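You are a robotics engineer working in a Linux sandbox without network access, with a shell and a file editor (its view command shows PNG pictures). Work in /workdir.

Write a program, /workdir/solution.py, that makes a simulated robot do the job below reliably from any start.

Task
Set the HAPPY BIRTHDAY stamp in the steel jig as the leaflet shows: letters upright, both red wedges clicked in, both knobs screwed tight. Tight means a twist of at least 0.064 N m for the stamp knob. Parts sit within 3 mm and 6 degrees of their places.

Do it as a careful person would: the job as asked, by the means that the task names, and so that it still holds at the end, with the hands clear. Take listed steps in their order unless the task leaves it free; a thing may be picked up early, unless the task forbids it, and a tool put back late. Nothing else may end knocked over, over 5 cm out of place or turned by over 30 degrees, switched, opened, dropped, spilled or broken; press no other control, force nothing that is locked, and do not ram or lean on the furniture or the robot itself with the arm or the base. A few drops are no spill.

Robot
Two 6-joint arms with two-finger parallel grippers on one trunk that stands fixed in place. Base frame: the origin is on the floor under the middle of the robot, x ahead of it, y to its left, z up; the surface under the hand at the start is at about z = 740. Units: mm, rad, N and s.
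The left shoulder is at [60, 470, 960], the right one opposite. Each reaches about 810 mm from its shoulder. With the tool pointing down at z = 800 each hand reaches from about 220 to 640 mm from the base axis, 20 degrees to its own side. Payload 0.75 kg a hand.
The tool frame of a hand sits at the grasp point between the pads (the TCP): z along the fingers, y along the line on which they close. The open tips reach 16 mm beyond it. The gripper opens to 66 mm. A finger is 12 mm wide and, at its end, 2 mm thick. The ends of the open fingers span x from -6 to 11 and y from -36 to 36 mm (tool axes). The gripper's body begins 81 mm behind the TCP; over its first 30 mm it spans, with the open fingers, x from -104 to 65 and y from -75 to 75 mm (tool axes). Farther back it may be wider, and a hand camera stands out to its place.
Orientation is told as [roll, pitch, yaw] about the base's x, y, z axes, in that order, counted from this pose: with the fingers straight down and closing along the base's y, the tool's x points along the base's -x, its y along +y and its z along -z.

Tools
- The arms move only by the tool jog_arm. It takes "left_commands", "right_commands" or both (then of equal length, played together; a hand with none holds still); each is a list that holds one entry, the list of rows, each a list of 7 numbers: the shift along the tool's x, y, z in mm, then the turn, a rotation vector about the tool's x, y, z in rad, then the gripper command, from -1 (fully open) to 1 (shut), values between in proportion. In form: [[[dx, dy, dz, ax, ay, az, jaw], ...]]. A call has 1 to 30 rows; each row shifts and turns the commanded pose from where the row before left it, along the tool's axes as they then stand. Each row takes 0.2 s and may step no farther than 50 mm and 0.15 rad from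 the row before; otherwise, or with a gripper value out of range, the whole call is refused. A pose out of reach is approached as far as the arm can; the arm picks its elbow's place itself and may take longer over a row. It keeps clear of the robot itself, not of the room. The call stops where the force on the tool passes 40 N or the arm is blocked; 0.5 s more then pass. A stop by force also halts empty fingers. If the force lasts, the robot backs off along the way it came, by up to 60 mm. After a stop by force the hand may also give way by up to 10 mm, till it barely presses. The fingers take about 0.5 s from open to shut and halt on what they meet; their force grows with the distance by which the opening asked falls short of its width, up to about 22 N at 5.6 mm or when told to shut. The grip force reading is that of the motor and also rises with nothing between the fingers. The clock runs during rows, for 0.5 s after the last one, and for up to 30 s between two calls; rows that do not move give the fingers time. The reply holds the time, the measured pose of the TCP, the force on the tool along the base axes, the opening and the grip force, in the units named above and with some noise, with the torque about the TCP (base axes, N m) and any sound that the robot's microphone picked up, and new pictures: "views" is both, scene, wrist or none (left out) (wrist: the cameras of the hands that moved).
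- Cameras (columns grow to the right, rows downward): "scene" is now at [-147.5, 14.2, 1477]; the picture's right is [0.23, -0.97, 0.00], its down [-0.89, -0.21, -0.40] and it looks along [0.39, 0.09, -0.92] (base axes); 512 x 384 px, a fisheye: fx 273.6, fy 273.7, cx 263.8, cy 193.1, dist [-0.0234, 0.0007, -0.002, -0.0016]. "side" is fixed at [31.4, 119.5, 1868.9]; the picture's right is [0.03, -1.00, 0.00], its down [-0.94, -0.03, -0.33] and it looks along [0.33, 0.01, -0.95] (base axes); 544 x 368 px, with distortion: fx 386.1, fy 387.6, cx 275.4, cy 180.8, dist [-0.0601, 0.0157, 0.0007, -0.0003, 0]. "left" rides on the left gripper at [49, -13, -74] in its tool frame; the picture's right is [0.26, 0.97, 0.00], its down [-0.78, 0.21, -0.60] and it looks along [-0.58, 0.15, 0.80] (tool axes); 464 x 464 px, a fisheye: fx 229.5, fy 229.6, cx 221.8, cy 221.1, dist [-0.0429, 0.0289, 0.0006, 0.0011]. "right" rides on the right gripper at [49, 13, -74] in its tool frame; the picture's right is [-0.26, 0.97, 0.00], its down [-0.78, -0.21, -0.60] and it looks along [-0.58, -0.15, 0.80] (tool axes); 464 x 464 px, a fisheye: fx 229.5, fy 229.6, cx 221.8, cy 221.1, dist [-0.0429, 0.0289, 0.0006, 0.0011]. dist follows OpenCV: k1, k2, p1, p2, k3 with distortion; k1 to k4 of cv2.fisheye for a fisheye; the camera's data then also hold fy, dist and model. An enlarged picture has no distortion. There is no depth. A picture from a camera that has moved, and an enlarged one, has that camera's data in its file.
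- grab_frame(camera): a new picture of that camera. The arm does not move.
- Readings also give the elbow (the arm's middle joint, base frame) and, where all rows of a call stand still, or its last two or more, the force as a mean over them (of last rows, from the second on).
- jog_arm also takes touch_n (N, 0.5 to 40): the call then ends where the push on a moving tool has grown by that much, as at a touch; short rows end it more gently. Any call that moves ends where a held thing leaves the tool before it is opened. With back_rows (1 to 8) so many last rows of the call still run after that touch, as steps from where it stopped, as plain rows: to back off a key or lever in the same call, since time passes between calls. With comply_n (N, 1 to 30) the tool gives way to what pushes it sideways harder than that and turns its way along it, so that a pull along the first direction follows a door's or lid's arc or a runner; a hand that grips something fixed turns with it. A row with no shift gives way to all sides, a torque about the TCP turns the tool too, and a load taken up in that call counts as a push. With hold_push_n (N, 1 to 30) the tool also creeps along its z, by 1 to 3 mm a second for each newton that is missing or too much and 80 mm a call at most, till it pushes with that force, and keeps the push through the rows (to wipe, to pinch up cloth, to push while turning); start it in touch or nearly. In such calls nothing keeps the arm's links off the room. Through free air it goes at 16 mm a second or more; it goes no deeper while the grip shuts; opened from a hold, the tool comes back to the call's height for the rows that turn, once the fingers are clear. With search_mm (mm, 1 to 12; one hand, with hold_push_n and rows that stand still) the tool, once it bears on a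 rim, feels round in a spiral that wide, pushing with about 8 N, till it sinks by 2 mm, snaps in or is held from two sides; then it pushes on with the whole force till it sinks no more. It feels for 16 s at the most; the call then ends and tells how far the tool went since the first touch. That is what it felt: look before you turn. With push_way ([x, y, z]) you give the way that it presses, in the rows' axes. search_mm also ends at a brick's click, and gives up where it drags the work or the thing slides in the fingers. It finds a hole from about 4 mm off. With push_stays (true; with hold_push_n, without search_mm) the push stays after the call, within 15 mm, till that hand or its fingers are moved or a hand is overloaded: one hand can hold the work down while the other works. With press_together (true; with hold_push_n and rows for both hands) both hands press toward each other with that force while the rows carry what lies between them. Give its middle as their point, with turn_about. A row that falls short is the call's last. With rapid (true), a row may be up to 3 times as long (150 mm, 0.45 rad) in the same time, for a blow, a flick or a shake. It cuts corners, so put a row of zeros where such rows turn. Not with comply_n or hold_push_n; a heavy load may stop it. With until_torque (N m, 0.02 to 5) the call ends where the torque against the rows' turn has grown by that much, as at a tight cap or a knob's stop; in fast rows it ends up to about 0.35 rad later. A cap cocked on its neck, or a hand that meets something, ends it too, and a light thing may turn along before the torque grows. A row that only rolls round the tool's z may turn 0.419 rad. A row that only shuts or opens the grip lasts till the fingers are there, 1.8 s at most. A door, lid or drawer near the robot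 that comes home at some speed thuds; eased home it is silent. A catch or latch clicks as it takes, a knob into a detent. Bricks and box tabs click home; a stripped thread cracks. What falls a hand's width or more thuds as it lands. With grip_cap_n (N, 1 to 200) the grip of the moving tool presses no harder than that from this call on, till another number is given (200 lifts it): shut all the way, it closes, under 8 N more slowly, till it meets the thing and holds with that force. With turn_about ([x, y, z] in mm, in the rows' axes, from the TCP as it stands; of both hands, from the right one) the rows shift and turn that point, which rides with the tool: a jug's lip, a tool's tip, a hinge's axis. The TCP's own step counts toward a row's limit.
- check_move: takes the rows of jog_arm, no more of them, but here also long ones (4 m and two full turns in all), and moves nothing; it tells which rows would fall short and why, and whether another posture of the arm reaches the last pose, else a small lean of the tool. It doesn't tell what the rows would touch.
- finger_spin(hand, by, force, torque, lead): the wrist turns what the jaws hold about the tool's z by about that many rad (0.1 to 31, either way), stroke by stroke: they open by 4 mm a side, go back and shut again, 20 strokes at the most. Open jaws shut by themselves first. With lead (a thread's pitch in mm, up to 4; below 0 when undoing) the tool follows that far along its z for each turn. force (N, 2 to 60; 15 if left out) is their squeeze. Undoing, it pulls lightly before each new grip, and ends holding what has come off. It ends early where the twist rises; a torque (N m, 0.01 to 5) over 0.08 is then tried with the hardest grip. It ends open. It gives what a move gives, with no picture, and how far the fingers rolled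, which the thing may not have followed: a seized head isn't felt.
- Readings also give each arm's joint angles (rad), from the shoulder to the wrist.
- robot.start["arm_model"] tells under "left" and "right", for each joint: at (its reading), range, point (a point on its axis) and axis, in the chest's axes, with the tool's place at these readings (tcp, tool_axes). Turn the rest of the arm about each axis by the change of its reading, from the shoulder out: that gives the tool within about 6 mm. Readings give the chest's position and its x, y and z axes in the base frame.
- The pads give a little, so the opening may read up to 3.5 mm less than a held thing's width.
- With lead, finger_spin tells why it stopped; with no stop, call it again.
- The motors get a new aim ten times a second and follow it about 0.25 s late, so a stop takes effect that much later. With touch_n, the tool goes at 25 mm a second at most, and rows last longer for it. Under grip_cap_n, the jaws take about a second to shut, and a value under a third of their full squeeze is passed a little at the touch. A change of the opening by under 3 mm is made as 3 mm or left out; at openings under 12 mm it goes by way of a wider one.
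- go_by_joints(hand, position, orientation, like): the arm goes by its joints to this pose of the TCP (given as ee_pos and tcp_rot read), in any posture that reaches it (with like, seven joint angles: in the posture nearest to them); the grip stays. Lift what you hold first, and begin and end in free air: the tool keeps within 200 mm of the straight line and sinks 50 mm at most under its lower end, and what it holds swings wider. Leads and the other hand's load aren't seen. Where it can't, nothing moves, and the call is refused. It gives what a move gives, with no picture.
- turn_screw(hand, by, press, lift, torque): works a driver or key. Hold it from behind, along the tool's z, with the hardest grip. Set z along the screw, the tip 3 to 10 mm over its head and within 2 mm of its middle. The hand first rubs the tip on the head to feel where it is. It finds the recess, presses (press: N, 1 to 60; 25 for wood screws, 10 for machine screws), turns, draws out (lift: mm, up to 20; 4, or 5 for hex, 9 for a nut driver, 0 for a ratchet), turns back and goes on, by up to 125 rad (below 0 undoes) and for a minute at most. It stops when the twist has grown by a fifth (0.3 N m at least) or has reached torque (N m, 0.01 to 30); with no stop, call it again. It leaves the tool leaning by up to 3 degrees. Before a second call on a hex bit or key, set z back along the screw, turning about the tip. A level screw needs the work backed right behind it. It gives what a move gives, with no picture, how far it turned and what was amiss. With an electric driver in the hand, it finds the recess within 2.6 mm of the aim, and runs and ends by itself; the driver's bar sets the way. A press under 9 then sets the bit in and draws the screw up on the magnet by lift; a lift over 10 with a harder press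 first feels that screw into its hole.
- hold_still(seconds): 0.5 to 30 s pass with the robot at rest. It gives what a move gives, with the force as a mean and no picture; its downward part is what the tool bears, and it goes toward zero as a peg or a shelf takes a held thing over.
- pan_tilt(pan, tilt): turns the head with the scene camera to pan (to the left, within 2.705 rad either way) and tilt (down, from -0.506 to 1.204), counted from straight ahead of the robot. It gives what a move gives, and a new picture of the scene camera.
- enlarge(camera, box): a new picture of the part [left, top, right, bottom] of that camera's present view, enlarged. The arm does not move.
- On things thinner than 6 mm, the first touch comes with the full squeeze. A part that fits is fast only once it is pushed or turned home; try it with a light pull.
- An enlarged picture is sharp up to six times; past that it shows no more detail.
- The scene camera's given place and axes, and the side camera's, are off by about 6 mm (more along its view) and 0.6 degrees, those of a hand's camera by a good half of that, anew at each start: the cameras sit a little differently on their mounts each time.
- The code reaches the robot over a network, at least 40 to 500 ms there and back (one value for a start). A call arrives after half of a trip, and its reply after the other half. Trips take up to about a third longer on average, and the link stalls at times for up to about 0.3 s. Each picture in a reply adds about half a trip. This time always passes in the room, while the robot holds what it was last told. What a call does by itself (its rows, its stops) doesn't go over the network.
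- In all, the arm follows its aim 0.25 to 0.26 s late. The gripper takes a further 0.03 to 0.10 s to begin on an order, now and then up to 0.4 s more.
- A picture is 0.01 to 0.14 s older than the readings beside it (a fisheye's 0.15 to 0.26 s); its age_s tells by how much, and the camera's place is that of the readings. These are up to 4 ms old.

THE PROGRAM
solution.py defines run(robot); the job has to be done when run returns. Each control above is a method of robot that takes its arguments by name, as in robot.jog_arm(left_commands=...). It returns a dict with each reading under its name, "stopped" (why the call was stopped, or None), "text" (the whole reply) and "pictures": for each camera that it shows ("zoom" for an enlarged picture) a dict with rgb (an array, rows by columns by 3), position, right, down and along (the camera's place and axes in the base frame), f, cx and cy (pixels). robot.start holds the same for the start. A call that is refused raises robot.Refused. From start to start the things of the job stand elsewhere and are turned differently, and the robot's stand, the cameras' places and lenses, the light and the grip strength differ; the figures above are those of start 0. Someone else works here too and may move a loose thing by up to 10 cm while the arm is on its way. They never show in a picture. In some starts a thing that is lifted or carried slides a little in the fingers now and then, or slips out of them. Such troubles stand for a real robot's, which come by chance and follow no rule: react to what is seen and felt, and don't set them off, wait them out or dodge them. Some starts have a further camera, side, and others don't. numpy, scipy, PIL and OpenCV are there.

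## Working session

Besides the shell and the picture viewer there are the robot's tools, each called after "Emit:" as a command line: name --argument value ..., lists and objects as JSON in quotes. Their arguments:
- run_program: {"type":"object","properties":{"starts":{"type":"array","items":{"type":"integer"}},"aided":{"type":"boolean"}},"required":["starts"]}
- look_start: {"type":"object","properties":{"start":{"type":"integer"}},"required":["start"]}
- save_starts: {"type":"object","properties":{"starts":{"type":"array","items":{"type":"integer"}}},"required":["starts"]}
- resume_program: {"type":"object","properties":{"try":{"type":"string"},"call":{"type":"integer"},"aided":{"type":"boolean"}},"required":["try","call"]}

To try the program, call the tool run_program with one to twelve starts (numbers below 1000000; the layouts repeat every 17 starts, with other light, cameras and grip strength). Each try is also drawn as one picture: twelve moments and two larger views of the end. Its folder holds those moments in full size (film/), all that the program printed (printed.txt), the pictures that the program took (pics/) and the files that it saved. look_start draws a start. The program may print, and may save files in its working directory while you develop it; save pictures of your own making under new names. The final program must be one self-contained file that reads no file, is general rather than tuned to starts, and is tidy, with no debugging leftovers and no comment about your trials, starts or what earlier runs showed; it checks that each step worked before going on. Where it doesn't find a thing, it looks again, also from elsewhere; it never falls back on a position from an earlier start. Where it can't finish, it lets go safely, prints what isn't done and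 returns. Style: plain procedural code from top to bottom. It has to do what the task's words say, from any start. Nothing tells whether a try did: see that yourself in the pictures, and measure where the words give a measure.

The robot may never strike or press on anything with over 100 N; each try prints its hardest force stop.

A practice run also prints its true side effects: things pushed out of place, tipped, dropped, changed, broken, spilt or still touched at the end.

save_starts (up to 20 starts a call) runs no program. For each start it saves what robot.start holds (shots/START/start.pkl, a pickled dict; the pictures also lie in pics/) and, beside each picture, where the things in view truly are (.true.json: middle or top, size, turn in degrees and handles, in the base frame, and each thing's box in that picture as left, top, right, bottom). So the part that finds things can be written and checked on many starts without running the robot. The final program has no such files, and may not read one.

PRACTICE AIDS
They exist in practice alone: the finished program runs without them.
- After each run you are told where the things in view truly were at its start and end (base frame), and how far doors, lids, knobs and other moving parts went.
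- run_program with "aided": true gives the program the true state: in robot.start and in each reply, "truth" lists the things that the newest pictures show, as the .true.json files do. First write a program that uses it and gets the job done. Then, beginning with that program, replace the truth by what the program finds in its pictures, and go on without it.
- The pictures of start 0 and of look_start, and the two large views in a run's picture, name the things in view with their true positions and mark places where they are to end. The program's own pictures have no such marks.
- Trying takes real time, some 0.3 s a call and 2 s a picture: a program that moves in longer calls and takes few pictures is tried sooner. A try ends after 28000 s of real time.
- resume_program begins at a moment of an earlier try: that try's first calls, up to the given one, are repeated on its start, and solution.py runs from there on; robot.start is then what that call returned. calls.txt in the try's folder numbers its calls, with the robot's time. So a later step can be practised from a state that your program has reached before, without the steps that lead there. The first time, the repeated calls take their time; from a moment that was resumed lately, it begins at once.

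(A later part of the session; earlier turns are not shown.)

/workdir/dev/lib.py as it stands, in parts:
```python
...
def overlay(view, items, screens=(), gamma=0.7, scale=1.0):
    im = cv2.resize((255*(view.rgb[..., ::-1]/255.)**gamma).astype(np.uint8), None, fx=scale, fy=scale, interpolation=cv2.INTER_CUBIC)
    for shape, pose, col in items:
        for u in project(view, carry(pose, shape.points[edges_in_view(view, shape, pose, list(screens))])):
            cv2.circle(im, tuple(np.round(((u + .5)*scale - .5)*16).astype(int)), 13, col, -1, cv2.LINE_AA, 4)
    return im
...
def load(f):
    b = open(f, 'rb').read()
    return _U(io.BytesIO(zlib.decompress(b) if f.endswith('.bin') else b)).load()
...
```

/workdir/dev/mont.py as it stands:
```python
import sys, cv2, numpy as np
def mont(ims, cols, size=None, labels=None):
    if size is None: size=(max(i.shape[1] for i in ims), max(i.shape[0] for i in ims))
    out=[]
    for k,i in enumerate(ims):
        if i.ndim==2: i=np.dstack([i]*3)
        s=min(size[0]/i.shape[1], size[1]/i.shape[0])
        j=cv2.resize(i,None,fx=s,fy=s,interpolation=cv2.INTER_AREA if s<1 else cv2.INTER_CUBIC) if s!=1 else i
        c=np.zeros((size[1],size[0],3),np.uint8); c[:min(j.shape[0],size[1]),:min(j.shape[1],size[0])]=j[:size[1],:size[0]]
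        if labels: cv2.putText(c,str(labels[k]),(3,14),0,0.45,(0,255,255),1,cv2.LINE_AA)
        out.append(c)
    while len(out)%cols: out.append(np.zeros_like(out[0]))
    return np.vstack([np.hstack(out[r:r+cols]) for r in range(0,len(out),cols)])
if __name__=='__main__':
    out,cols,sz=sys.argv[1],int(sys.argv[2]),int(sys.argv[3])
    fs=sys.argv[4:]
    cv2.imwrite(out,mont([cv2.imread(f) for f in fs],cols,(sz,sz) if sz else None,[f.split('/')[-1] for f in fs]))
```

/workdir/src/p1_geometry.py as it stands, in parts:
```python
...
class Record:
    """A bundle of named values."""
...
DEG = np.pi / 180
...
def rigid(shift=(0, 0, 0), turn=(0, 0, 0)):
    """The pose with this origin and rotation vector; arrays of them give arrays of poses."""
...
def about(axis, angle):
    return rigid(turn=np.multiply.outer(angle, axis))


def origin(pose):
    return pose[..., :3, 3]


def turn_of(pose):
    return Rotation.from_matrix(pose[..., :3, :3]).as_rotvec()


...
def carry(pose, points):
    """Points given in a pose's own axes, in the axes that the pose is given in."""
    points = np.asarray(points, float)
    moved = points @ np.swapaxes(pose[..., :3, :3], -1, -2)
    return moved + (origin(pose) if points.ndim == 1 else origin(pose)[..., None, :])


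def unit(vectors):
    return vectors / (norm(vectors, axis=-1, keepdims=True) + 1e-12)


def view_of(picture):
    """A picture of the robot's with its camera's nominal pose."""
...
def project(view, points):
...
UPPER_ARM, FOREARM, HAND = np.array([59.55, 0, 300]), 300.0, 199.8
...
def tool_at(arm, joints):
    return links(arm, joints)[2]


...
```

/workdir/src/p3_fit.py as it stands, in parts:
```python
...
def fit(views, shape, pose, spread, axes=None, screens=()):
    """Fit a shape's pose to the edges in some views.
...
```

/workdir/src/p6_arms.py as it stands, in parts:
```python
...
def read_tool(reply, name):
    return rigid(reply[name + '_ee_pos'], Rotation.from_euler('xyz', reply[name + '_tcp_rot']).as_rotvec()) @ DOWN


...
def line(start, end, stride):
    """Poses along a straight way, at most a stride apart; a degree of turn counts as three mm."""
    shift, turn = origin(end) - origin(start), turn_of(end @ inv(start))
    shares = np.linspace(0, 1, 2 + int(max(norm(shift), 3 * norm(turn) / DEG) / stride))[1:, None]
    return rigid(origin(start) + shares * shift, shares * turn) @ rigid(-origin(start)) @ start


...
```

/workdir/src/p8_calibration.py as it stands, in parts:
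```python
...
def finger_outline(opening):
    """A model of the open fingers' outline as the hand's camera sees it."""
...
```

```bash
cd /workdir; cat > dev/t_cal4.py <<'E'
exec(open('dev/lib.py').read())
data=pickle.load(open('/tmp/caldata.pkl','rb'))
ims=[]
for run,(H,tops,signs,fingers,arms) in data.items():
  for k in (0,1):
    arm=Record(**arms[k]); q,shot,num,ways=H[k]; fp,fw=fingers[k]
    def lens(w,p):
        th=np.arctan2(norm(w[:,:2],axis=1),w[:,2]); d=unit(w[:,:2])*th[:,None]
        d=d*(1+0.03*p[0]+0.01*p[4]*np.array([1,-1]))+0.02*p[2:4]; t=norm(d,axis=1,keepdims=True); d=d*(1+0.03*p[1]*t**2+0.01*p[5]*t**4); t=norm(d,axis=1,keepdims=True)
        return np.c_[unit(d)*np.sin(t),np.cos(t)]
    out=[]
    for mode in ('none','lens','lens+freerot','pershot','pershot+lens'):
        def err(x):
            qq=q+x[:6]*0.04
            w=lens(ways,x[12:18]) if 'lens' in mode else ways
            m=arm.nominal_mount@rigid(x[6:9]*3,x[9:12]*0.008)
            m2=m@rigid(turn=x[18:21]*0.05) if 'free' in mode else m
            P=tool_at(arm,qq)@m2
            if 'pershot' in mode: P=P@rigid(x[21:].reshape(-1,6)[:,:3]*4,x[21:].reshape(-1,6)[:,3:]*0.02)
            return (unit(carry(inv(P)[shot],tops[num,None])[:,0])-w)/0.002,(unit(carry(inv(m),fp))-fw)/0.001
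        r=least_squares(lambda x:np.r_[np.vstack(err(x)).ravel(),x],np.zeros(21+72*('pershot' in mode)),loss='soft_l1',f_scale=2)
        e=norm(err(r.x)[0],axis=1); out.append('%s %.2f/%.2f'%(mode,np.sqrt(np.mean(np.minimum(e,10)**2)),np.median(e)))
        if mode=='lens+freerot': out.append(str(r.x[6:21]))
        if mode=='none':
            im=np.full((464,464,3),255,np.uint8); V=Record(pose=np.eye(4),focal=np.array([229.5]*2),centre=np.array([222.,221]),fisheye=[0,0,0,0])
            a=project(V,ways); b=project(V,ways+err(r.x)[0]*0.002*15)
            for p,pp,s in zip(a,b,shot):
                c=tuple(int(v) for v in np.random.default_rng(s).integers(0,220,3)); cv2.circle(im,tuple(p.astype(int)),3,c,-1); cv2.line(im,tuple(p.astype(int)),tuple(pp.astype(int)),c,2)
            ims.append(im)
    print(run,arm.name,' | '.join(out))
cv2.imwrite('pics/a.png',mont(ims,4))
E
python3 dev/t_cal4.py
```

```text
023_start101 left none 0.75/0.56 | lens 0.47/0.36 | lens+freerot 0.43/0.32 | [-0.39  1.43  0.45 -0.52 -0.21 -0.91 -0.06  0.1  -0.07  0.15 -0.01 -0.16  0.06  0.19 -0.1 ] | pershot 0.18/0.15 | pershot+lens 0.16/0.14
023_start101 right none 1.16/0.71 | lens 0.90/0.56 | lens+freerot 0.86/0.53 | [-0.15 -0.24 -1.1   0.03 -0.02  0.41  0.03 -0.01 -0.16  0.35 -0.02 -0.03  0.05  0.25 -0.18] | pershot 0.15/0.11 | pershot+lens 0.15/0.11
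023_start102 left none 0.77/0.49 | lens 0.71/0.56 | lens+freerot 0.67/0.49 | [-1.01  0.09 -1.33  0.   -0.42 -0.59 -0.07  0.06 -0.09  0.   -0.02 -0.06 -0.03 -0.04  0.34] | pershot 0.27/0.19 | pershot+lens 0.25/0.18
023_start102 right none 3.73/2.44 | lens 1.81/1.38 | lens+freerot 1.65/1.35 | [ 0.61  1.64  0.08 -0.59  0.42 -1.59 -0.48  0.09  0.23  0.55 -0.15 -0.1   0.34  0.49 -0.63] | pershot 0.22/0.18 | pershot+lens 0.25/0.21
023_start103 left none 3.25/1.74 | lens 2.48/1.59 | lens+freerot 2.47/1.52 | [ 0.41 -1.37 -0.82  0.   -1.04  2.38  0.46 -0.53  0.    0.14 -0.19  1.16 -0.01 -0.2   0.02] | pershot 0.46/0.38 | pershot+lens 0.41/0.28
023_start103 right none 1.31/0.81 | lens 1.11/0.88 | lens+freerot 1.08/0.78 | [-0.19 -0.7   0.2   0.14 -0.38  0.24 -0.04 -0.06 -0.02 -0.01  0.06  0.46 -0.1   0.12 -0.18] | pershot 0.37/0.27 | pershot+lens 0.34/0.28
023_start104 left none 4.32/3.46 | lens 2.06/1.42 | lens+freerot 2.05/1.39 | [ 0.75  1.1  -0.15 -0.93  0.74 -1.41 -0.61 -0.2   0.65 -0.01  0.03  1.58  0.    0.09 -0.3 ] | pershot 0.52/0.45 | pershot+lens 0.53/0.42
023_start104 right none 1.14/0.78 | lens 0.84/0.61 | lens+freerot 0.75/0.58 | [-0.18  1.19  1.21 -1.39 -0.13  0.26 -0.13  0.15  0.07  0.78 -0.   -0.18  0.33  0.03  0.  ] | pershot 0.20/0.17 | pershot+lens 0.19/0.15
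```

View /workdir/pics/a.png

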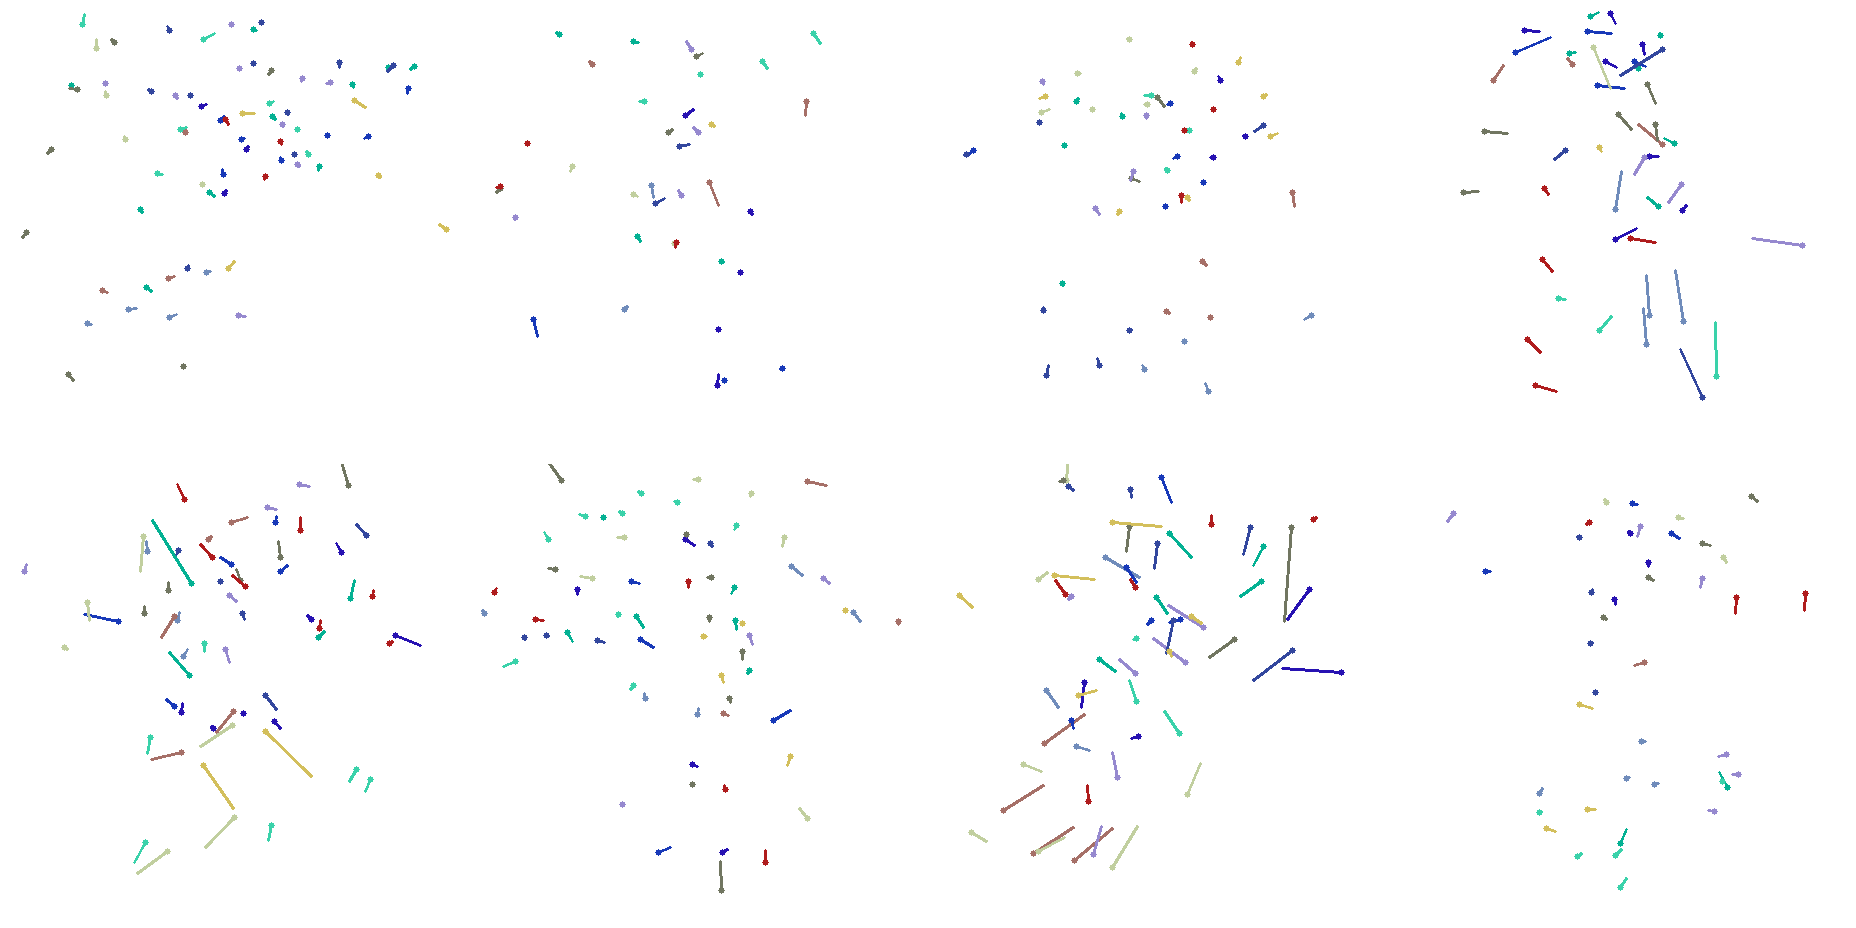

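```bash
cd /workdir; cat > dev/t_cal5.py <<'E'
exec(open('dev/lib.py').read())
data=pickle.load(open('/tmp/caldata.pkl','rb'))
def fk(arm,q,E):
    q=q.T
    upper=rigid(arm.shoulder)@E[0]@about(Z,q[0])@E[1]@about(Y,q[1])
    fore=upper@rigid(UPPER_ARM)@E[2]@about(Y,q[2])
    w=fore@rigid(FOREARM*Z)@E[3]@about(Z,q[3])@E[4]@about(Y,q[4])
    return w@E[5]@about(Z,q[5])@rigid(HAND*Z)@E[6]
for run,(H,tops,signs,fingers,arms) in data.items():
  for k in (0,1):
    arm=Record(**arms[k]); q,shot,num,ways=H[k]; fp,fw=fingers[k]
    out=[]
    for mode in (None,0,1,2,3,4,5,6):
        def err(x):
            qq=q+x[:6]*0.04
            m=arm.nominal_mount@rigid(x[6:9]*3,x[9:12]*0.008)
            E=[np.eye(4)]*7
            if mode is not None: E[mode]=rigid(x[12:15]*5,x[15:18]*0.04)
            P=fk(arm,qq,E)@m
            return (unit(carry(inv(P)[shot],tops[num,None])[:,0])-ways)/0.002,(unit(carry(inv(m),fp))-fw)/0.001
        r=least_squares(lambda x:np.r_[np.vstack(err(x)).ravel(),x],np.zeros(18),loss='soft_l1',f_scale=2)
        e=norm(err(r.x)[0],axis=1); out.append('%s %.2f/%.2f'%(mode,np.sqrt(np.mean(np.minimum(e,10)**2)),np.median(e)))
        if mode==6: out.append(str(r.x[:6]*0.04/DEG)+str(r.x[6:12])+str(r.x[12:15]*5)+str(r.x[15:18]*0.04/DEG))
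    print(run,arm.name,' | '.join(out))
E
python3 dev/t_cal5.py
```

```text
023_start101 left None 0.75/0.56 | 0 0.74/0.52 | 1 0.74/0.52 | 2 0.72/0.56 | 3 0.75/0.55 | 4 0.74/0.59 | 5 0.73/0.59 | 6 0.40/0.24 | [ 0.16 -0.13  0.14 -0.08  0.66 -0.22][-0.46  1.33  0.45 -0.91  0.03 -0.93][-0.15  0.84 -0.09][-0.03  0.29 -0.22]
023_start101 right None 1.16/0.71 | 0 0.92/0.73 | 1 1.04/0.81 | 2 1.06/0.66 | 3 1.02/0.77 | 4 0.97/0.71 | 5 0.97/0.61 | 6 0.86/0.63 | [ 0.16 -0.12 -0.03  0.01  0.21  0.18][-0.15 -0.26 -1.1  -0.06 -0.    0.42][-0.75  0.53 -0.61][-0.1  -0.13  0.18]
023_start102 left None 0.77/0.49 | 0 0.74/0.53 | 1 0.76/0.45 | 2 0.76/0.50 | 3 0.75/0.45 | 4 0.66/0.51 | 5 0.65/0.50 | 6 0.67/0.54 | [-0.82  0.23 -0.44  0.69 -0.69  0.51][-1.06  0.02 -1.32 -0.24 -0.25 -0.6 ][-0.59 -0.09 -0.13][-0.31  0.16  0.51]
023_start102 right None 3.73/2.44 | 0 3.47/2.72 | 1 3.58/2.57 | 2 3.59/2.34 | 3 3.59/2.30 | 4 3.66/2.72 | 5 2.69/1.74 | 6 1.71/1.31 | [-0.86 -0.13  0.57  1.26 -0.15  0.48][ 0.58  1.6   0.07 -0.76  0.51 -1.55][-2.71  2.06  2.99][-0.3   0.44  0.48]
023_start103 left None 3.25/1.74 | 0 3.17/1.91 | 1 3.16/1.79 | 2 3.20/1.62 | 3 3.20/1.81 | 4 3.15/1.79 | 5 2.68/1.52 | 6 2.54/1.52 | [-0.23 -0.41  0.03  1.43 -1.21 -1.1 ][ 0.39 -1.42 -0.81 -0.19 -0.97  2.35][ 0.83 -1.31 -2.42][ 0.4  -0.12 -1.1 ]
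023_start103 right None 1.31/0.81 | 0 0.98/0.74 | 1 1.23/0.78 | 2 1.27/0.84 | 3 1.20/0.79 | 4 1.20/0.85 | 5 1.20/0.81 | 6 1.12/0.80 | [ 0.07 -0.15 -0.19 -0.09 -1.87  1.74][-0.19 -0.74  0.2  -0.04 -0.38  0.26][-0.66  0.37 -0.42][ 0.11 -0.11  1.74]
023_start104 left None 4.32/3.46 | 0 4.04/3.07 | 1 4.05/3.15 | 2 4.24/2.91 | 3 4.21/3.07 | 4 4.10/3.23 | 5 3.57/2.70 | 6 2.12/1.74 | [-0.07  0.19  0.04  0.54  1.85 -0.87][ 0.72  1.02 -0.16 -1.24  0.83 -1.44][-2.43  3.07  3.23][-0.06  0.34 -0.87]
023_start104 right None 1.14/0.78 | 0 1.08/0.86 | 1 1.05/0.81 | 2 1.03/0.55 | 3 1.05/0.77 | 4 1.07/0.83 | 5 1.04/0.77 | 6 0.85/0.61 | [ 0.02  0.14 -0.31  0.16  2.12 -0.34][-0.17  1.16  1.21 -1.48 -0.18  0.26][-0.69  0.15  0.05][-0.21  0.21 -0.34]
```

Emit:
save_starts --starts '[101,102,103,104]'

```text
shots/101: start.pkl, pics/000_scene.true.json, pics/000_right.true.json, pics/000_left.true.json, pics/000_side.true.json
shots/102: start.pkl, pics/000_scene.true.json, pics/000_right.true.json, pics/000_left.true.json, pics/000_side.true.json
shots/103: start.pkl, pics/000_scene.true.json, pics/000_right.true.json, pics/000_left.true.json, pics/000_side.true.json
shots/104: start.pkl, pics/000_scene.true.json, pics/000_right.true.json, pics/000_left.true.json, pics/000_side.true.json
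```

```bash
cd /workdir; head -c 700 shots/102/pics/000_scene.true.json; echo; python3 - <<'E'
import pickle,numpy as np
for s in (101,102,103,104):
    st=pickle.load(open(f'shots/{s}/start.pkl','rb'))
    print(s,{k:v for k,v in st.items() if 'chest' in k})
print(st['arm_model'])
print({k:v for k,v in st.items() if k not in('pictures','text','arm_model','truth')})
E
```

```text
{"time_s": 0.0, "things": [{"name": "stamp frame", "centre": [587.0, -183.0, 754.0], "size": [228.0, 80.0, 28.0], "yaw": -84.0, "tilt": 0, "foot_top_z": [740.0, 768.0], "box": [195, 112, 259, 148]}, {"name": "flower stamp", "centre": [552.0, 87.0, 758.0], "size": [24.0, 20.0, 36.0], "yaw": 15.0, "tilt": 0, "foot_top_z": [740.0, 776.0], "box": [156, 150, 166, 162]}, {"name": "letter h stamp", "centre": [320.0, -451.0, 758.0], "size": [16.0, 20.0, 36.0], "yaw": -106.0, "tilt": 0, "foot_top_z": [740.0, 776.0], "box": [321, 151, 328, 162]}, {"name": "letter a stamp", "centre": [310.0, -364.0, 758.0], "size": [16.0, 20.0, 36.0], "yaw": -36.0, "tilt": 0, "foot_top_z": [740.0, 776.0], "box": [299, 
101 {'chest position': [0.0, -0.2, 960.0], 'chest axes': [[1.0, 0.0004, 0.0], [-0.0004, 1.0, 0.0], [0.0, 0.0, 1.0]]}
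102 {'chest position': [0.1, 0.0, 959.9], 'chest axes': [[1.0, 0.0, 0.0], [0.0, 1.0, 0.0], [0.0, 0.0, 1.0]]}
103 {'chest position': [-0.2, -0.1, 960.0], 'chest axes': [[1.0, 0.0004, 0.0], [-0.0004, 1.0, 0.0], [0.0, 0.0, 1.0]]}
104 {'chest position': [-0.0, -0.2, 960.2], 'chest axes': [[1.0, 0.0004, 0.0], [-0.0004, 1.0, 0.0], [0.0, 0.0, 1.0]]}
{'left': {'at': [1.06814, 0.40596, 0.0, 0.94736, 0.00105, 1.80118, 1.06779], 'range': [[-3.05433, 3.05433], [-1.81514, 1.22173], [0.0, 0.0], [0.03491, 3.10669], [-3.05433, 3.05433], [-1.8326, 2.19911], [-3.05433, 3.05433]], 'point': [[60.0, 470.0, -48.1], [60.0, 470.0, 0.0], [60.0, 470.0, 0.0], [143.4, 318.2, 252.1], [237.5, 147.1, 295.3], [284.6, 61.5, 316.8], [283.8, 62.7, 212.1]], 'axis': [[0.0, 0.0, -1.0], [0.8763, 0.4818, 0.0], [0.0, 0.0, 0.0], [0.8763, 0.4818, 0.0], [-0.4704, 0.8557, -0.2158], [0.8764, 0.4816, -0.001], [0.007, -0.0108, 0.9999]], 'slides': [False, False, False, False, False, False, False], 'tcp': [283.2, 63.7, 117.1], 'tool_axes': [[-1.0, -0.0002, 0.0062], [-0.0001, 0.9999, 0.0108], [-0.0062, 0.0108, -0.9999]]}, 'right': {'at': [0.69447, 0.07383, 0.0, 1.54566, -0.00035, 1.53222, 0.69429], 'range': [[-3.05433, 3.05433], [-1.81514, 1.22173], [0.0, 0.0], [0.03491, 3.10669], [-3.05433, 3.05433], [-1.8326, 2.19911], [-3.05433, 3.05433]], 'point': [[60.0, -470.0, -48.0], [60.0, -470.0, 0.0], [60.0, -470.0, 0.0], [122.7, -417.8, 294.8], [276.2, -290.0, 285.0], [352.9, -226.1, 280.2], [352.1, -226.8, 175.4]], 'axis': [[0.0, 0.0, 1.0], [-0.64, 0.7684, 0.0], [0.0, 0.0, 0.0], [-0.64, 0.7684, 0.0], [0.7675, 0.6392, -0.0488], [-0.64, 0.7684, -0.0004], [-0.0076, -0.0069, -0.9999]], 'slides': [False, False, False, False, False, False, False], 'tcp': [351.4, -227.4, 80.4], 'tool_axes': [[-1.0, 0.0006, 0.0068], [0.0006, 1.0, -0.0069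], [-0.0069, -0.0069, -1.0]]}}
{'stopped': None, 'time_s': 0.0, 'left_ee_pos': [283.3, 63.7, 1077.2], 'left_tcp_rot': [0.01, 0.007, 0.0], 'left_ft_force': [0.3, -0.9, 0.1], 'left_moment': [0.02, -0.03, 0.04], 'left_width': 66.0, 'left_grasp_force': 0.1, 'left_joint angles': [1.068, 0.407, 0.0, 0.948, 0.002, 1.801, 1.068], 'left_elbow': [143.1, 318.1, 1212.1], 'right_ee_pos': [351.6, -227.3, 1040.6], 'right_tcp_rot': [-0.007, 0.007, 0.0], 'right_ft_force': [1.1, 0.4, -0.3], 'right_moment': [-0.03, 0.04, -0.02], 'right_width': 66.0, 'right_grasp_force': 0.1, 'right_joint angles': [0.695, 0.073, 0.0, 1.546, 0.0, 1.532, 0.695], 'right_elbow': [123.1, -418.0, 1254.9], 'chest position': [-0.0, -0.2, 960.2], 'chest axes': [[1.0, 0.0004, 0.0], [-0.0004, 1.0, 0.0], [0.0, 0.0, 1.0]], 'head pan, tilt': [-0.37, 1.005]}
```

```bash
cd /workdir; cat > dev/t_cal6.py <<'E'
exec(open('dev/lib.py').read())
import json
data=pickle.load(open('/tmp/caldata.pkl','rb'))
def fk(arm,q,E):
    q=q.T
    upper=rigid(arm.shoulder)@E[0]@about(Z,q[0])@E[1]@about(Y,q[1])
    fore=upper@rigid(UPPER_ARM)@E[2]@about(Y,q[2])
    w=fore@rigid(FOREARM*Z)@E[3]@about(Z,q[3])@E[4]@about(Y,q[4])
    return w@E[5]@about(Z,q[5])@rigid(HAND*Z)@E[6]
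def grav(arm,q):
    p=np.array([-15,0,-120.])
    a=carry(tool_at(arm,q),p)[:,2]; b=carry(tool_at(arm,q[:,None]+1e-4*np.eye(6)),p)[...,2]
    return -(b-a[:,None])/1e-4
for run,(H,tops,signs,fingers,arms) in data.items():
  T=[t for c in ('scene','side','left','right') for t in json.load(open(f'shots/{run[-3:]}/pics/000_{c}.true.json'))['things'] if 'frame' not in t['name']]
  C=np.array([t['centre'][:2]+[776.] for t in T]); d=norm(tops[:,None]-C,axis=2); ok=d.min(1)<15
  shift=np.median(C[d.argmin(1)][ok]-tops[ok],0); print(run,'shift',shift,(C[d.argmin(1)][ok]-tops[ok]).std(0),ok.sum())
  true=np.where(ok[:,None],C[d.argmin(1)],tops+shift); sl=np.where(ok,0.3,3)[:,None]
  for k in (0,1):
    arm=Record(**arms[k]); q,shot,num,ways=H[k]; fp,fw=fingers[k]
    G=grav(arm,q); D=np.sign(np.diff(np.vstack([q[:1]*0,q]),axis=0))
    feats={'gsign':np.tanh(G/5),'glin':G/100,'dir':D,'scale':q-q.mean(0)}
    out=[]
    for mode in (None,0,1,2,3,4,5,*feats):
        def err(x):
            qq=q+x[:6]*0.04
            m=arm.nominal_mount@rigid(x[6:9]*10,x[9:12]*0.04)
            E=[np.eye(4)]*7
            if mode in feats: qq=qq+feats[mode]*x[12:18]*0.03
            elif mode is not None: E[mode]=rigid(x[12:15]*8,x[15:18]*0.04)
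            P=fk(arm,qq,E)@m
            t=true+np.c_[x[18:].reshape(-1,2)*sl,np.zeros(len(true))]
            return (unit(carry(inv(P)[shot],t[num,None])[:,0])-ways)/0.001,(unit(carry(inv(m),fp))-fw)/0.001
        r=least_squares(lambda x:np.r_[err(x)[0].ravel(),x],np.zeros(18+2*len(true)),loss='soft_l1',f_scale=2)
        e=norm(err(r.x)[0],axis=1)/2; out.append('%s %.2f/%.2f'%(mode,np.sqrt(np.mean(np.minimum(e,10)**2)),np.median(e)))
        if mode is None: print('   ',r.x[:6]*0.04/DEG,r.x[6:9]*10,r.x[9:12]*0.04/DEG,'finger err mrad',err(r.x)[1].mean(0))
        if mode==0: print('      base',r.x[12:15]*8,r.x[15:18]*0.04/DEG)
    print(run,arm.name,' | '.join(out))
E
python3 dev/t_cal6.py
```

```text
023_start101 shift [ 1.23 -1.62 -0.01] [0.78 0.49 0.02] 15
    [ 0.1  -0.15  0.09 -0.07  0.61 -0.41] [-0.67  4.11  1.43] [-0.22  0.12 -0.39] finger err mrad [-7.96  2.29 -0.21]
      base [ 2.67 -0.34  0.21] [-0.03 -0.06 -0.  ]
023_start101 left None 0.67/0.51 | 0 0.35/0.29 | 1 0.51/0.34 | 2 0.47/0.37 | 3 0.57/0.42 | 4 0.56/0.44 | 5 0.66/0.52 | gsign 0.66/0.54 | glin 0.57/0.51 | dir 0.69/0.57 | scale 0.58/0.48
    [ 0.01 -0.1   0.   -0.01  0.22  0.27] [ 0.22  0.18 -3.61] [-0.09  0.02  0.34] finger err mrad [ -6.63 -10.22  -0.33]
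      base [ 1.47 -0.59  0.46] [0.03 0.5  0.02]
023_start101 right None 0.67/0.49 | 0 0.33/0.29 | 1 0.45/0.41 | 2 0.65/0.45 | 3 0.45/0.37 | 4 0.45/0.34 | 5 0.66/0.43 | gsign 0.57/0.50 | glin 0.37/0.32 | dir 0.62/0.49 | scale 0.37/0.30
023_start102 shift [-1.97  3.88 -0.01] [2.37 1.55 0.02] 15
    [-0.55  0.34 -0.28  0.67 -0.56  0.43] [-2.49  3.09 -4.32] [ 0.31 -0.42  0.35] finger err mrad [ -0.96 -21.61  -1.9 ]
      base [-4.49 -0.05  0.21] [ 0.05  0.35 -0.12]
023_start102 left None 1.32/1.03 | 0 0.47/0.37 | 1 1.10/0.60 | 2 0.78/0.53 | 3 1.16/0.74 | 4 1.10/0.56 | 5 1.28/1.11 | gsign 1.36/0.92 | glin 1.25/0.96 | dir 1.24/1.05 | scale 0.83/0.60
    [-0.47 -0.28  0.5   1.22 -0.23  0.21] [4.68 4.37 6.05] [ 0.04 -0.06 -0.05] finger err mrad [-24.05   3.11 -10.22]
      base [ 0.35 -1.5   0.82] [ 0.07 -0.35 -0.16]
023_start102 right None 0.87/0.81 | 0 0.45/0.36 | 1 0.58/0.44 | 2 0.81/0.62 | 3 0.64/0.45 | 4 0.68/0.62 | 5 0.85/0.67 | gsign 0.75/0.66 | glin 0.66/0.56 | dir 0.67/0.54 | scale 0.63/0.47
023_start103 shift [-8.07 -0.33 -0.03] [0.45 0.53 0.02] 15
    [-0.7   0.01  0.18  1.44 -0.99 -0.74] [-2.68 -1.42 -8.91] [-0.06  0.59 -0.33] finger err mrad [ 21.57 -25.2    8.88]
      base [-4.32 -1.88  0.77] [ 0.22 -0.09 -0.18]
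023_start103 left None 1.01/0.72 | 0 0.37/0.29 | 1 0.68/0.52 | 2 0.88/0.63 | 3 0.76/0.55 | 4 0.68/0.48 | 5 1.02/0.72 | gsign 0.98/0.74 | glin 0.90/0.72 | dir 0.77/0.58 | scale 0.74/0.60
    [ 0.58 -0.11  0.03 -0.04 -1.72  1.9 ] [ 1.25 -0.22 -0.55] [-0.02 -1.1   1.38] finger err mrad [ -3.07 -19.12   0.93]
      base [-6.22 -0.84  0.44] [0.11 0.55 0.04]
023_start103 right None 1.43/1.07 | 0 0.41/0.32 | 1 0.92/0.82 | 2 1.07/0.84 | 3 1.26/0.90 | 4 1.25/0.89 | 5 1.39/1.07 | gsign 1.49/0.96 | glin 1.48/0.94 | dir 1.37/1.03 | scale 1.44/0.97
023_start104 shift [ 6.22 -1.36 -0.  ] [0.59 0.61 0.01] 15
    [ 0.07 -0.14 -0.03  0.51  1.62 -1.18] [3.61 2.23 6.4 ] [-0.33  0.78 -1.08] finger err mrad [-23.01   4.13 -13.93]
      base [ 5.44 -0.58  0.26] [ 0.12  0.34 -0.06]
023_start104 left None 1.24/0.99 | 0 0.62/0.48 | 1 0.87/0.64 | 2 1.15/0.81 | 3 1.02/0.68 | 4 1.03/0.72 | 5 1.29/0.83 | gsign 1.26/1.03 | glin 1.15/0.74 | dir 1.20/0.86 | scale 1.08/0.83
    [-0.4   0.05 -0.39  0.22  2.06 -0.23] [-0.19  3.87  4.75] [-0.45  0.25 -0.09] finger err mrad [-7.88 -1.53 -2.23]
      base [5.6  0.11 0.61] [-0.11 -0.09 -0.04]
023_start104 right None 1.00/0.75 | 0 0.47/0.40 | 1 1.07/0.69 | 2 1.08/0.73 | 3 1.02/0.93 | 4 1.14/0.78 | 5 0.98/0.67 | gsign 1.22/0.73 | glin 1.17/0.99 | dir 1.05/0.73 | scale 1.23/0.85
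```

```bash
cd /workdir; cat >> dev/t_cal6.py <<'E'
E
cat > dev/t_cal7.py <<'E'
s=open('dev/t_cal6.py').read().split('for run,(H')[0]; exec(s)
from PIL import Image
ims=[]; MOUNTS={}
for run,(H,tops,signs,fingers,arms) in data.items():
  T=[t for c in ('scene','side','left','right') for t in json.load(open(f'shots/{run[-3:]}/pics/000_{c}.true.json'))['things'] if 'frame' not in t['name']]
  C=np.array([t['centre'][:2]+[776.] for t in T]); d=norm(tops[:,None]-C,axis=2); ok=d.min(1)<15
  shift=np.median(C[d.argmin(1)][ok]-tops[ok],0)
  true=np.where(ok[:,None],C[d.argmin(1)],tops+shift); sl=np.where(ok,0.3,3)[:,None]
  for k in (0,1):
    arm=Record(**arms[k]); q,shot,num,ways=H[k]; fp,fw=fingers[k]
    def err(x):
            qq=q+x[:6]*0.04
            m=arm.nominal_mount@rigid(x[6:9]*10,x[9:12]*0.04)
            E=[np.eye(4)]*7; E[0]=rigid(x[12:15]*8,x[15:18]*0.04)
            P=fk(arm,qq,E)@m
            t=true+np.c_[x[18:].reshape(-1,2)*sl,np.zeros(len(true))]
            return (unit(carry(inv(P)[shot],t[num,None])[:,0])-ways)/0.001,(unit(carry(inv(m),fp))-fw)/0.001,m
    r=least_squares(lambda x:np.r_[err(x)[0].ravel(),x],np.zeros(18+2*len(true)),loss='soft_l1',f_scale=2)
    sd=np.sqrt(np.diag(inv(r.jac.T@r.jac)))
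    m=err(r.x)[2]; MOUNTS[run,k]=m
    # mount from the fingers alone
    def ferr(y): return np.r_[((unit(carry(inv(arm.nominal_mount@rigid(y[:3]*5,y[3:]*0.008)),fp))-fw)/0.001).ravel(),y]
    f=least_squares(ferr,np.zeros(6)).x
    print(run,arm.name,'off',r.x[:6]*0.04/DEG,'mount',r.x[6:9]*10,'+-',sd[6:9]*10,r.x[9:12]*0.04/DEG,'base',r.x[12:15]*8,r.x[15:18]*0.04/DEG,'| fingers say',f[:3]*5,f[3:]*0.008/DEG,'ferr',err(r.x)[1].mean(0))
pickle.dump(MOUNTS,open('/tmp/mounts.pkl','wb'))
E
python3 dev/t_cal7.py; grep -n enlarge runs/023_start102/calls.txt | head -12; ls runs/023_start102/pics | head -60 | tr '\n' ' '
```

```text
023_start101 left off [-0.   -0.01  0.12 -0.08  0.67 -0.41] mount [-0.66  4.81  1.48] +- [1.3  0.16 0.11] [-0.15  0.1  -0.39] base [ 2.67 -0.34  0.21] [-0.03 -0.06 -0.  ] | fingers say [-1.38  4.02  1.35] [-0.41  0.02 -0.42] ferr [-7.4  -3.69 -1.05]
023_start101 right off [ 0.02 -0.51  0.09 -0.    0.28  0.26] mount [-0.05  0.31 -3.76] +- [1.48 0.25 0.18] [-0.09  0.06  0.37] base [ 1.47 -0.59  0.46] [0.03 0.5  0.02] | fingers say [-0.47 -0.8  -3.31] [-0.03  0.    0.19] ferr [ -5.08 -11.46  -0.22]
023_start102 left off [-0.12 -0.17 -0.3   0.7  -0.64  0.34] mount [-3.52  1.35 -3.62] +- [1.45 0.28 0.2 ] [ 0.11 -0.2   0.47] base [-4.49 -0.05  0.21] [ 0.05  0.35 -0.12] | fingers say [-3.19  0.06 -3.96] [-0.11 -0.1  -0.27] ferr [ 3.42 -9.38 -1.33]
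023_start102 right off [-0.16  0.14  0.39  1.25 -0.32  0.24] mount [4.78 3.93 6.36] +- [1.24 0.23 0.2 ] [ 0.04 -0.1  -0.04] base [ 0.35 -1.5   0.82] [ 0.07 -0.35 -0.16] | fingers say [1.75 4.82 0.21] [-0.34  0.23 -0.71] ferr [-24.4    7.19 -10.3 ]
023_start103 left off [-0.18 -0.05  0.14  1.45 -1.09 -0.69] mount [-2.06 -2.28 -8.17] +- [1.6  0.16 0.16] [-0.13  0.48 -0.38] base [-4.32 -1.88  0.77] [ 0.22 -0.09 -0.18] | fingers say [ 1.16 -4.28 -2.43] [-0.1  -0.44  1.07] ferr [ 17.7  -18.61   8.19]
023_start103 right off [ 0.04 -0.51 -0.04 -0.09 -1.82  1.86] mount [ 1.29 -1.3   0.6 ] +- [1.56 0.16 0.14] [-0.08 -1.16  1.29] base [-6.22 -0.84  0.44] [0.11 0.55 0.04] | fingers say [-0.58 -2.24  0.61] [-0.02 -0.17  0.12] ferr [ -1.95 -10.27  -0.28]
023_start104 left off [-0.06 -0.4   0.1   0.54  1.78 -1.16] mount [3.72 3.26 5.65] +- [1.28 0.21 0.15] [-0.28  0.76 -1.08] base [ 5.44 -0.58  0.26] [ 0.12  0.34 -0.06] | fingers say [ 2.21  3.1  -0.48] [-0.55  0.36 -0.66] ferr [-22.36  -4.81 -13.55]
023_start104 right off [-0.04  0.22 -0.31  0.2   2.08 -0.26] mount [-0.39  4.6   4.39] +- [1.25 0.2  0.11] [-0.35  0.23 -0.12] base [5.6  0.11 0.61] [-0.11 -0.09 -0.04] | fingers say [-0.52  3.52  3.64] [-0.66 -0.08  0.12] ferr [-5.89 -7.11 -2.18]
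5:5 7.7 s enlarge
6:6 7.8 s enlarge
7:7 8.0 s enlarge
8:8 8.1 s enlarge
9:9 8.3 s enlarge
10:10 8.4 s enlarge
11:11 16.0 s enlarge
36:36 63.2 s enlarge
68:68 140.7 s enlarge
69:69 140.8 s enlarge
70:70 141.0 s enlarge
71:71 141.1 s enlarge
000_left.json 000_left.png 000_right.json 000_right.png 000_scene.json 000_scene.png 000_side.json 000_side.png 001_scene.json 001_scene.png 005_scene.json 005_scene.png 006_zoom.json 006_zoom.png 007_zoom.json 007_zoom.png 008_zoom.json 008_zoom.png 009_zoom.json 009_zoom.png 010_zoom.json 010_zoom.png 011_zoom.json 011_zoom.png 012_zoom.json 012_zoom.png 015_left.json 015_left.png 018_left.json 018_left.png 020_left.json 020_left.png 023_left.json 023_left.png 025_left.json 025_left.png 028_left.json 028_left.png 031_left.json 031_left.png 034_left.json 034_left.png 036_left.json 036_left.png 039_left.json 039_left.png 041_left.json 041_left.png 044_left.json 044_left.png 045_zoom.json 045_zoom.png 050_right.json 050_right.png 053_right.json 053_right.png 055_right.json 055_right.png 058_right.json 058_right.png 
```

```bash
cd /workdir; cat > dev/t_cal8.py <<'E'
exec(open('dev/lib.py').read())
import json
from PIL import Image
M=pickle.load(open('/tmp/mounts.pkl','rb'))
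ims=[]; FV={}
for run in ['023_start101','023_start102','023_start103','023_start104']:
    st,head,shots,fingers,stamps,truth=load(f'runs/{run}/cal.pkl')
    zs=sorted(glob.glob(f'runs/{run}/pics/*zoom.json'))[6:8]
    log=load(f'runs/{run}/log.pkl')
    for k in (0,1):
        arm=st['arms'][k]; j=json.load(open(zs[k])); j['rgb']=np.array(Image.open(zs[k][:-4]+'png').convert('RGB')); v=view_of(j)
        call=[int(l.split()[0]) for l in open(f'runs/{run}/calls.txt') if 'enlarge' in l][6+k]
        rep=[l for l in log if l[0]<call][-1][3]; read=read_tool(rep,arm.name); w=rep[arm.name+'_width']
        nominal=read@arm.nominal_mount; rel=rigid(turn=turn_of(inv(nominal)@v.pose))
        FV[run,k]=(v,rel,w,arm.nominal_mount)
        o=finger_outline(w)
        v.pose=arm.nominal_mount@rel
        p,share=fit([v],o,np.eye(4),(2.5,1.5,4,.5,.5,.5),np.eye(4)); print(run,k,share,origin(p),turn_of(p)/DEG,w)
        ims.append(overlay(v,[(o,p,(0,255,255)),(o,arm.nominal_mount@inv(M[run,k]),(0,0,255))],gamma=0.5))
pickle.dump({k:(vars(a),b,c,d) for k,(a,b,c,d) in FV.items()},open('/tmp/fv.pkl','wb'))
cv2.imwrite('pics/a.png',mont([cv2.resize(i,None,fx=1.5,fy=1.5) for i in [ims[n] for n in (0,3,4,6)]],2))
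E
python3 dev/t_cal8.py
```

```text
023_start101 0 0.8173076923076923 [4.77 0.2  1.64] [-0.1   0.49  0.36] 66.0
023_start101 1 1.0 [-2.61 -0.21  2.21] [ 0.11  0.06 -0.15] 66.0
023_start102 0 1.0 [-1.25  3.81  3.3 ] [-0.22  0.19  0.15] 66.0
023_start102 1 0.6634615384615384 [ 4.83 -0.79  3.  ] [-0.31  0.29  0.72] 66.0
023_start103 0 0.8557692307692307 [-4.75  0.76 -0.49] [ 0.2   0.03 -1.2 ] 66.0
023_start103 1 1.0 [-1.57  0.44 -1.81] [-0.1   0.01 -0.22] 66.0
023_start104 0 0.6057692307692307 [ 2.18 -3.32  2.68] [0.13 0.62 0.8 ] 66.0
023_start104 1 0.9807692307692307 [ 5.48  2.09 -0.3 ] [-0.2   0.69 -0.16] 66.0
```

View /workdir/pics/a.png

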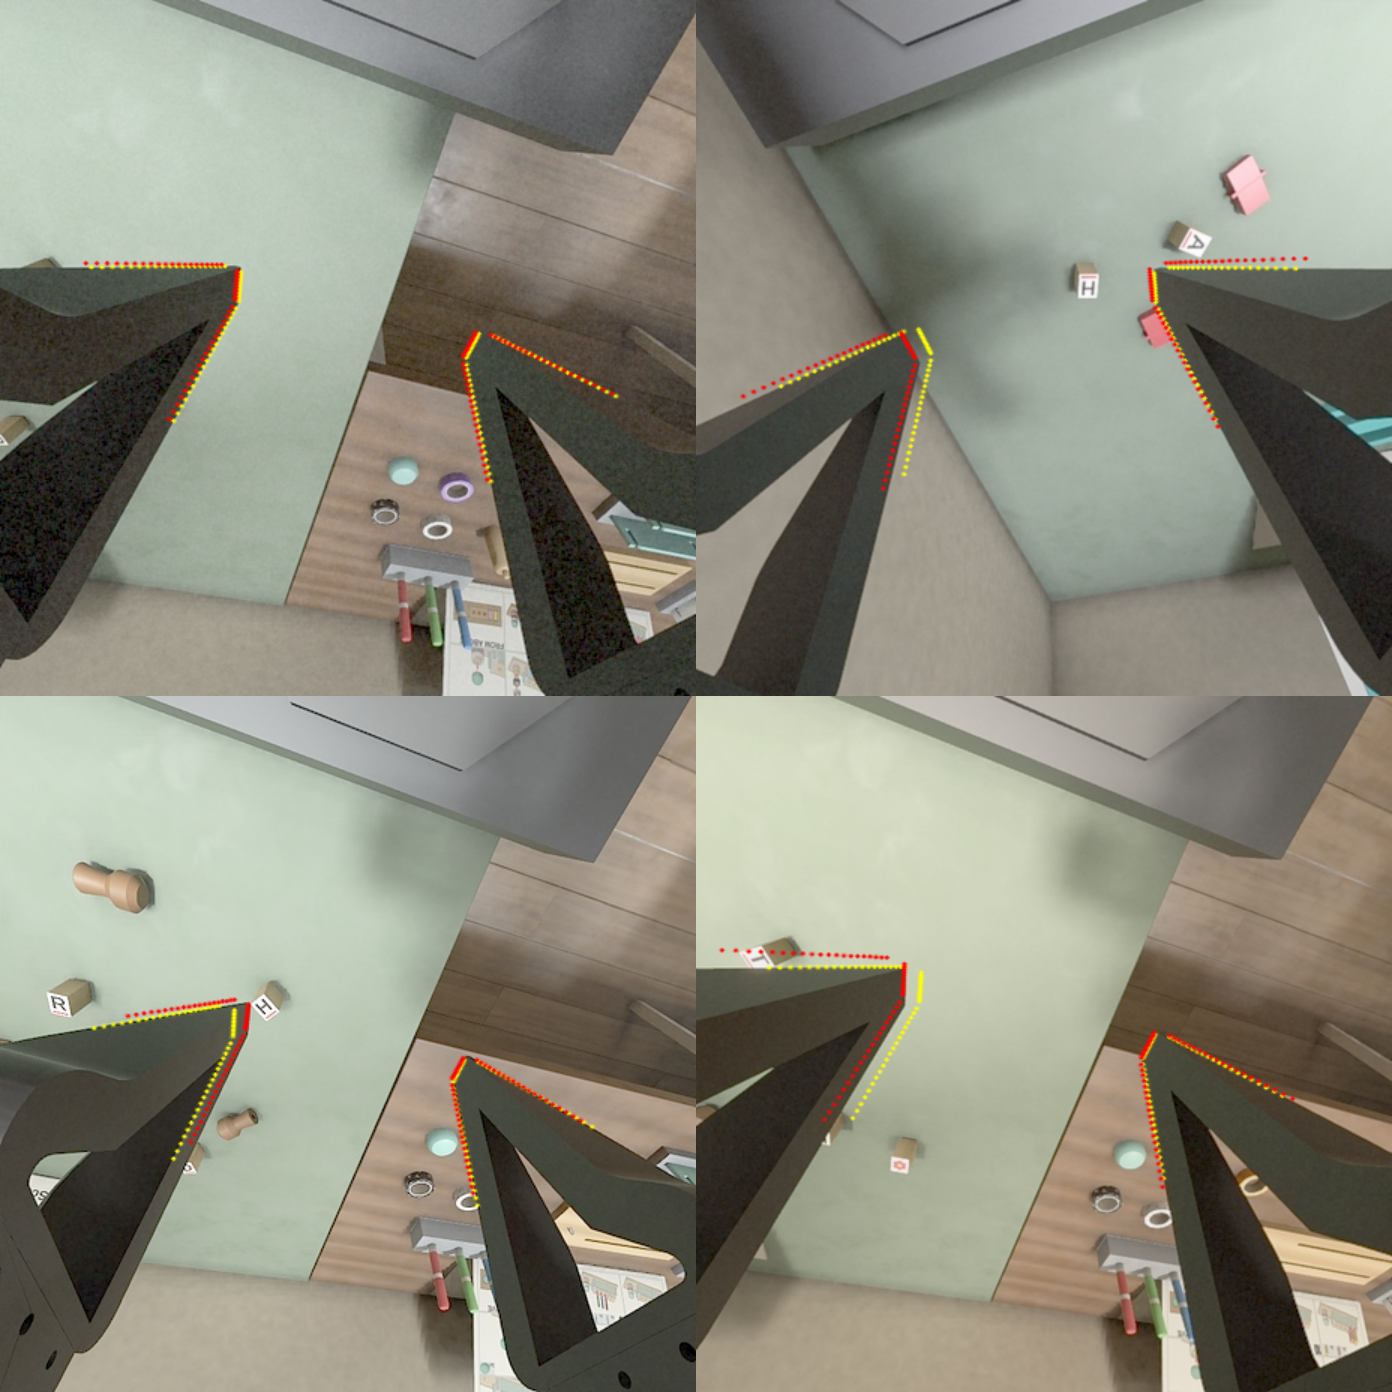

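```bash
cd /workdir; cat > dev/t_cal9.py <<'E'
s=open('dev/t_cal6.py').read().split('for run,(H')[0]; exec(s)
M=pickle.load(open('/tmp/mounts.pkl','rb')); FV=pickle.load(open('/tmp/fv.pkl','rb'))
R=[]
for run,(H,tops,signs,fingers,arms) in data.items():
  T=[t for c in ('scene','side','left','right') for t in json.load(open(f'shots/{run[-3:]}/pics/000_{c}.true.json'))['things'] if 'frame' not in t['name']]
  C=np.array([t['centre'][:2]+[776.] for t in T]); d=norm(tops[:,None]-C,axis=2); ok=d.min(1)<15
  shift=np.median(C[d.argmin(1)][ok]-tops[ok],0)
  true=np.where(ok[:,None],C[d.argmin(1)],tops+shift); sl=np.where(ok,0.3,3)[:,None]
  for k in (0,1):
    arm=Record(**arms[k]); q,shot,num,ways=H[k]
    v,rel,w,_=FV[run,k]; v=Record(**v); v.pose=M[run,k]@rel; o=finger_outline(w)
    p,share=fit([v],o,np.eye(4),(1.5,1.5,1.5,.5,.5,.5),np.eye(4)); fp=o.points[::8]; fw=unit(carry(inv(M[run,k])@p,fp))
    def err(x):
            qq=q+x[:6]*0.04
            m=arm.nominal_mount@rigid(x[6:9]*10,x[9:12]*0.04)
            E=[np.eye(4)]*7; E[0]=rigid(x[12:15]*8,x[15:18]*0.01)
            P=fk(arm,qq,E)@m
            t=true+np.c_[x[20:].reshape(-1,2)*sl,np.zeros(len(true))]
            return (unit(carry(inv(P)[shot],t[num,None])[:,0])-ways)/0.001,(unit(carry(inv(m),fp+(5*x[18],0,5*x[19])))-fw)/0.001,m
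    r=least_squares(lambda x:np.r_[np.vstack(err(x)[:2]).ravel(),x],np.zeros(20+2*len(true)),loss='soft_l1',f_scale=2)
    sd=np.sqrt(np.diag(inv(r.jac.T@r.jac)))
    print(run,arm.name,'%.2f'%share,'res %.2f %.2f'%tuple(np.median(norm(e,axis=1)) for e in err(r.x)[:2]),'off',r.x[:6]*0.04/DEG,'mount',r.x[6:9]*10,r.x[9:12]*0.04/DEG,'base',r.x[12:15]*8,sd[12:15]*8,r.x[15:18]*0.01/DEG,'finger',r.x[18:20]*5,sd[18:20]*5)
E
python3 dev/t_cal9.py
```

```text
023_start101 left 0.82 res 0.97 1.11 off [-0.02 -0.08  0.13 -0.08  0.66 -0.4 ] mount [-1.89  4.19  1.35] [-0.28  0.35 -0.35] base [ 2.29 -0.45 -0.15] [0.39 0.48 0.49] [ 0.05 -0.11 -0.  ] finger [ 0.07 -0.09] [0.11 0.15]
023_start101 right 1.00 res 0.54 0.36 off [ 0.01 -0.58  0.1   0.01  0.29  0.43] mount [-0.76  0.5  -3.73] [-0.06  0.29  0.24] base [ 1.56 -0.32  0.59] [0.38 0.45 0.49] [-0.02  0.55  0.  ] finger [-0.89 -1.04] [0.17 0.17]
023_start102 left 1.00 res 0.77 0.36 off [-0.22 -0.15 -0.31  0.7  -0.64  1.17] mount [-4.13  1.36 -3.59] [ 0.09  0.27 -0.19] base [-4.54 -0.06  0.16] [0.39 0.42 0.56] [ 0.05  0.33 -0.01] finger [-0.99 -0.41] [0.16 0.19]
023_start102 right 1.00 res 0.99 0.70 off [-0.32  0.18  0.38  1.27 -0.33  0.53] mount [3.19 3.66 6.63] [ 0.01  0.38 -0.26] base [ 0.12 -1.7   1.03] [0.39 0.31 0.39] [ 0.13 -0.34 -0.02] finger [-0.94  0.13] [0.14 0.21]
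023_start103 left 1.00 res 0.84 0.52 off [-0.38 -0.29  0.22  1.46 -1.07 -1.19] mount [-2.8  -2.35 -8.01] [-0.13  0.42  0.06] base [-3.61 -1.98  1.43] [0.31 0.35 0.41] [ 0.35  0.1  -0.02] finger [-0.95  0.49] [0.11 0.18]
023_start103 right 1.00 res 0.60 0.44 off [ 0.06 -0.52 -0.05 -0.09 -1.81  3.24] mount [-0.06 -1.26  0.59] [-0.07 -0.32  0.18] base [-6.21 -0.84  0.42] [0.39 0.32 0.44] [0.11 0.56 0.  ] finger [-0.88 -0.68] [0.1  0.16]
023_start104 left 0.90 res 1.25 0.61 off [-0.15 -0.43  0.12  0.54  1.76 -2.42] mount [3.73 2.91 5.81] [-0.34  0.2  -0.06] base [ 5.38 -0.55  0.37] [0.29 0.37 0.4 ] [ 0.19  0.3  -0.01] finger [-1.27  0.11] [0.11 0.18]
023_start104 right 0.98 res 0.81 0.57 off [-0.09  0.15 -0.28  0.18  2.08 -0.57] mount [-0.71  4.65  4.48] [-0.36  0.18  0.12] base [5.82 0.24 0.73] [0.36 0.36 0.42] [-0.11 -0.01 -0.01] finger [-1.04  0.27] [0.12 0.15]
```

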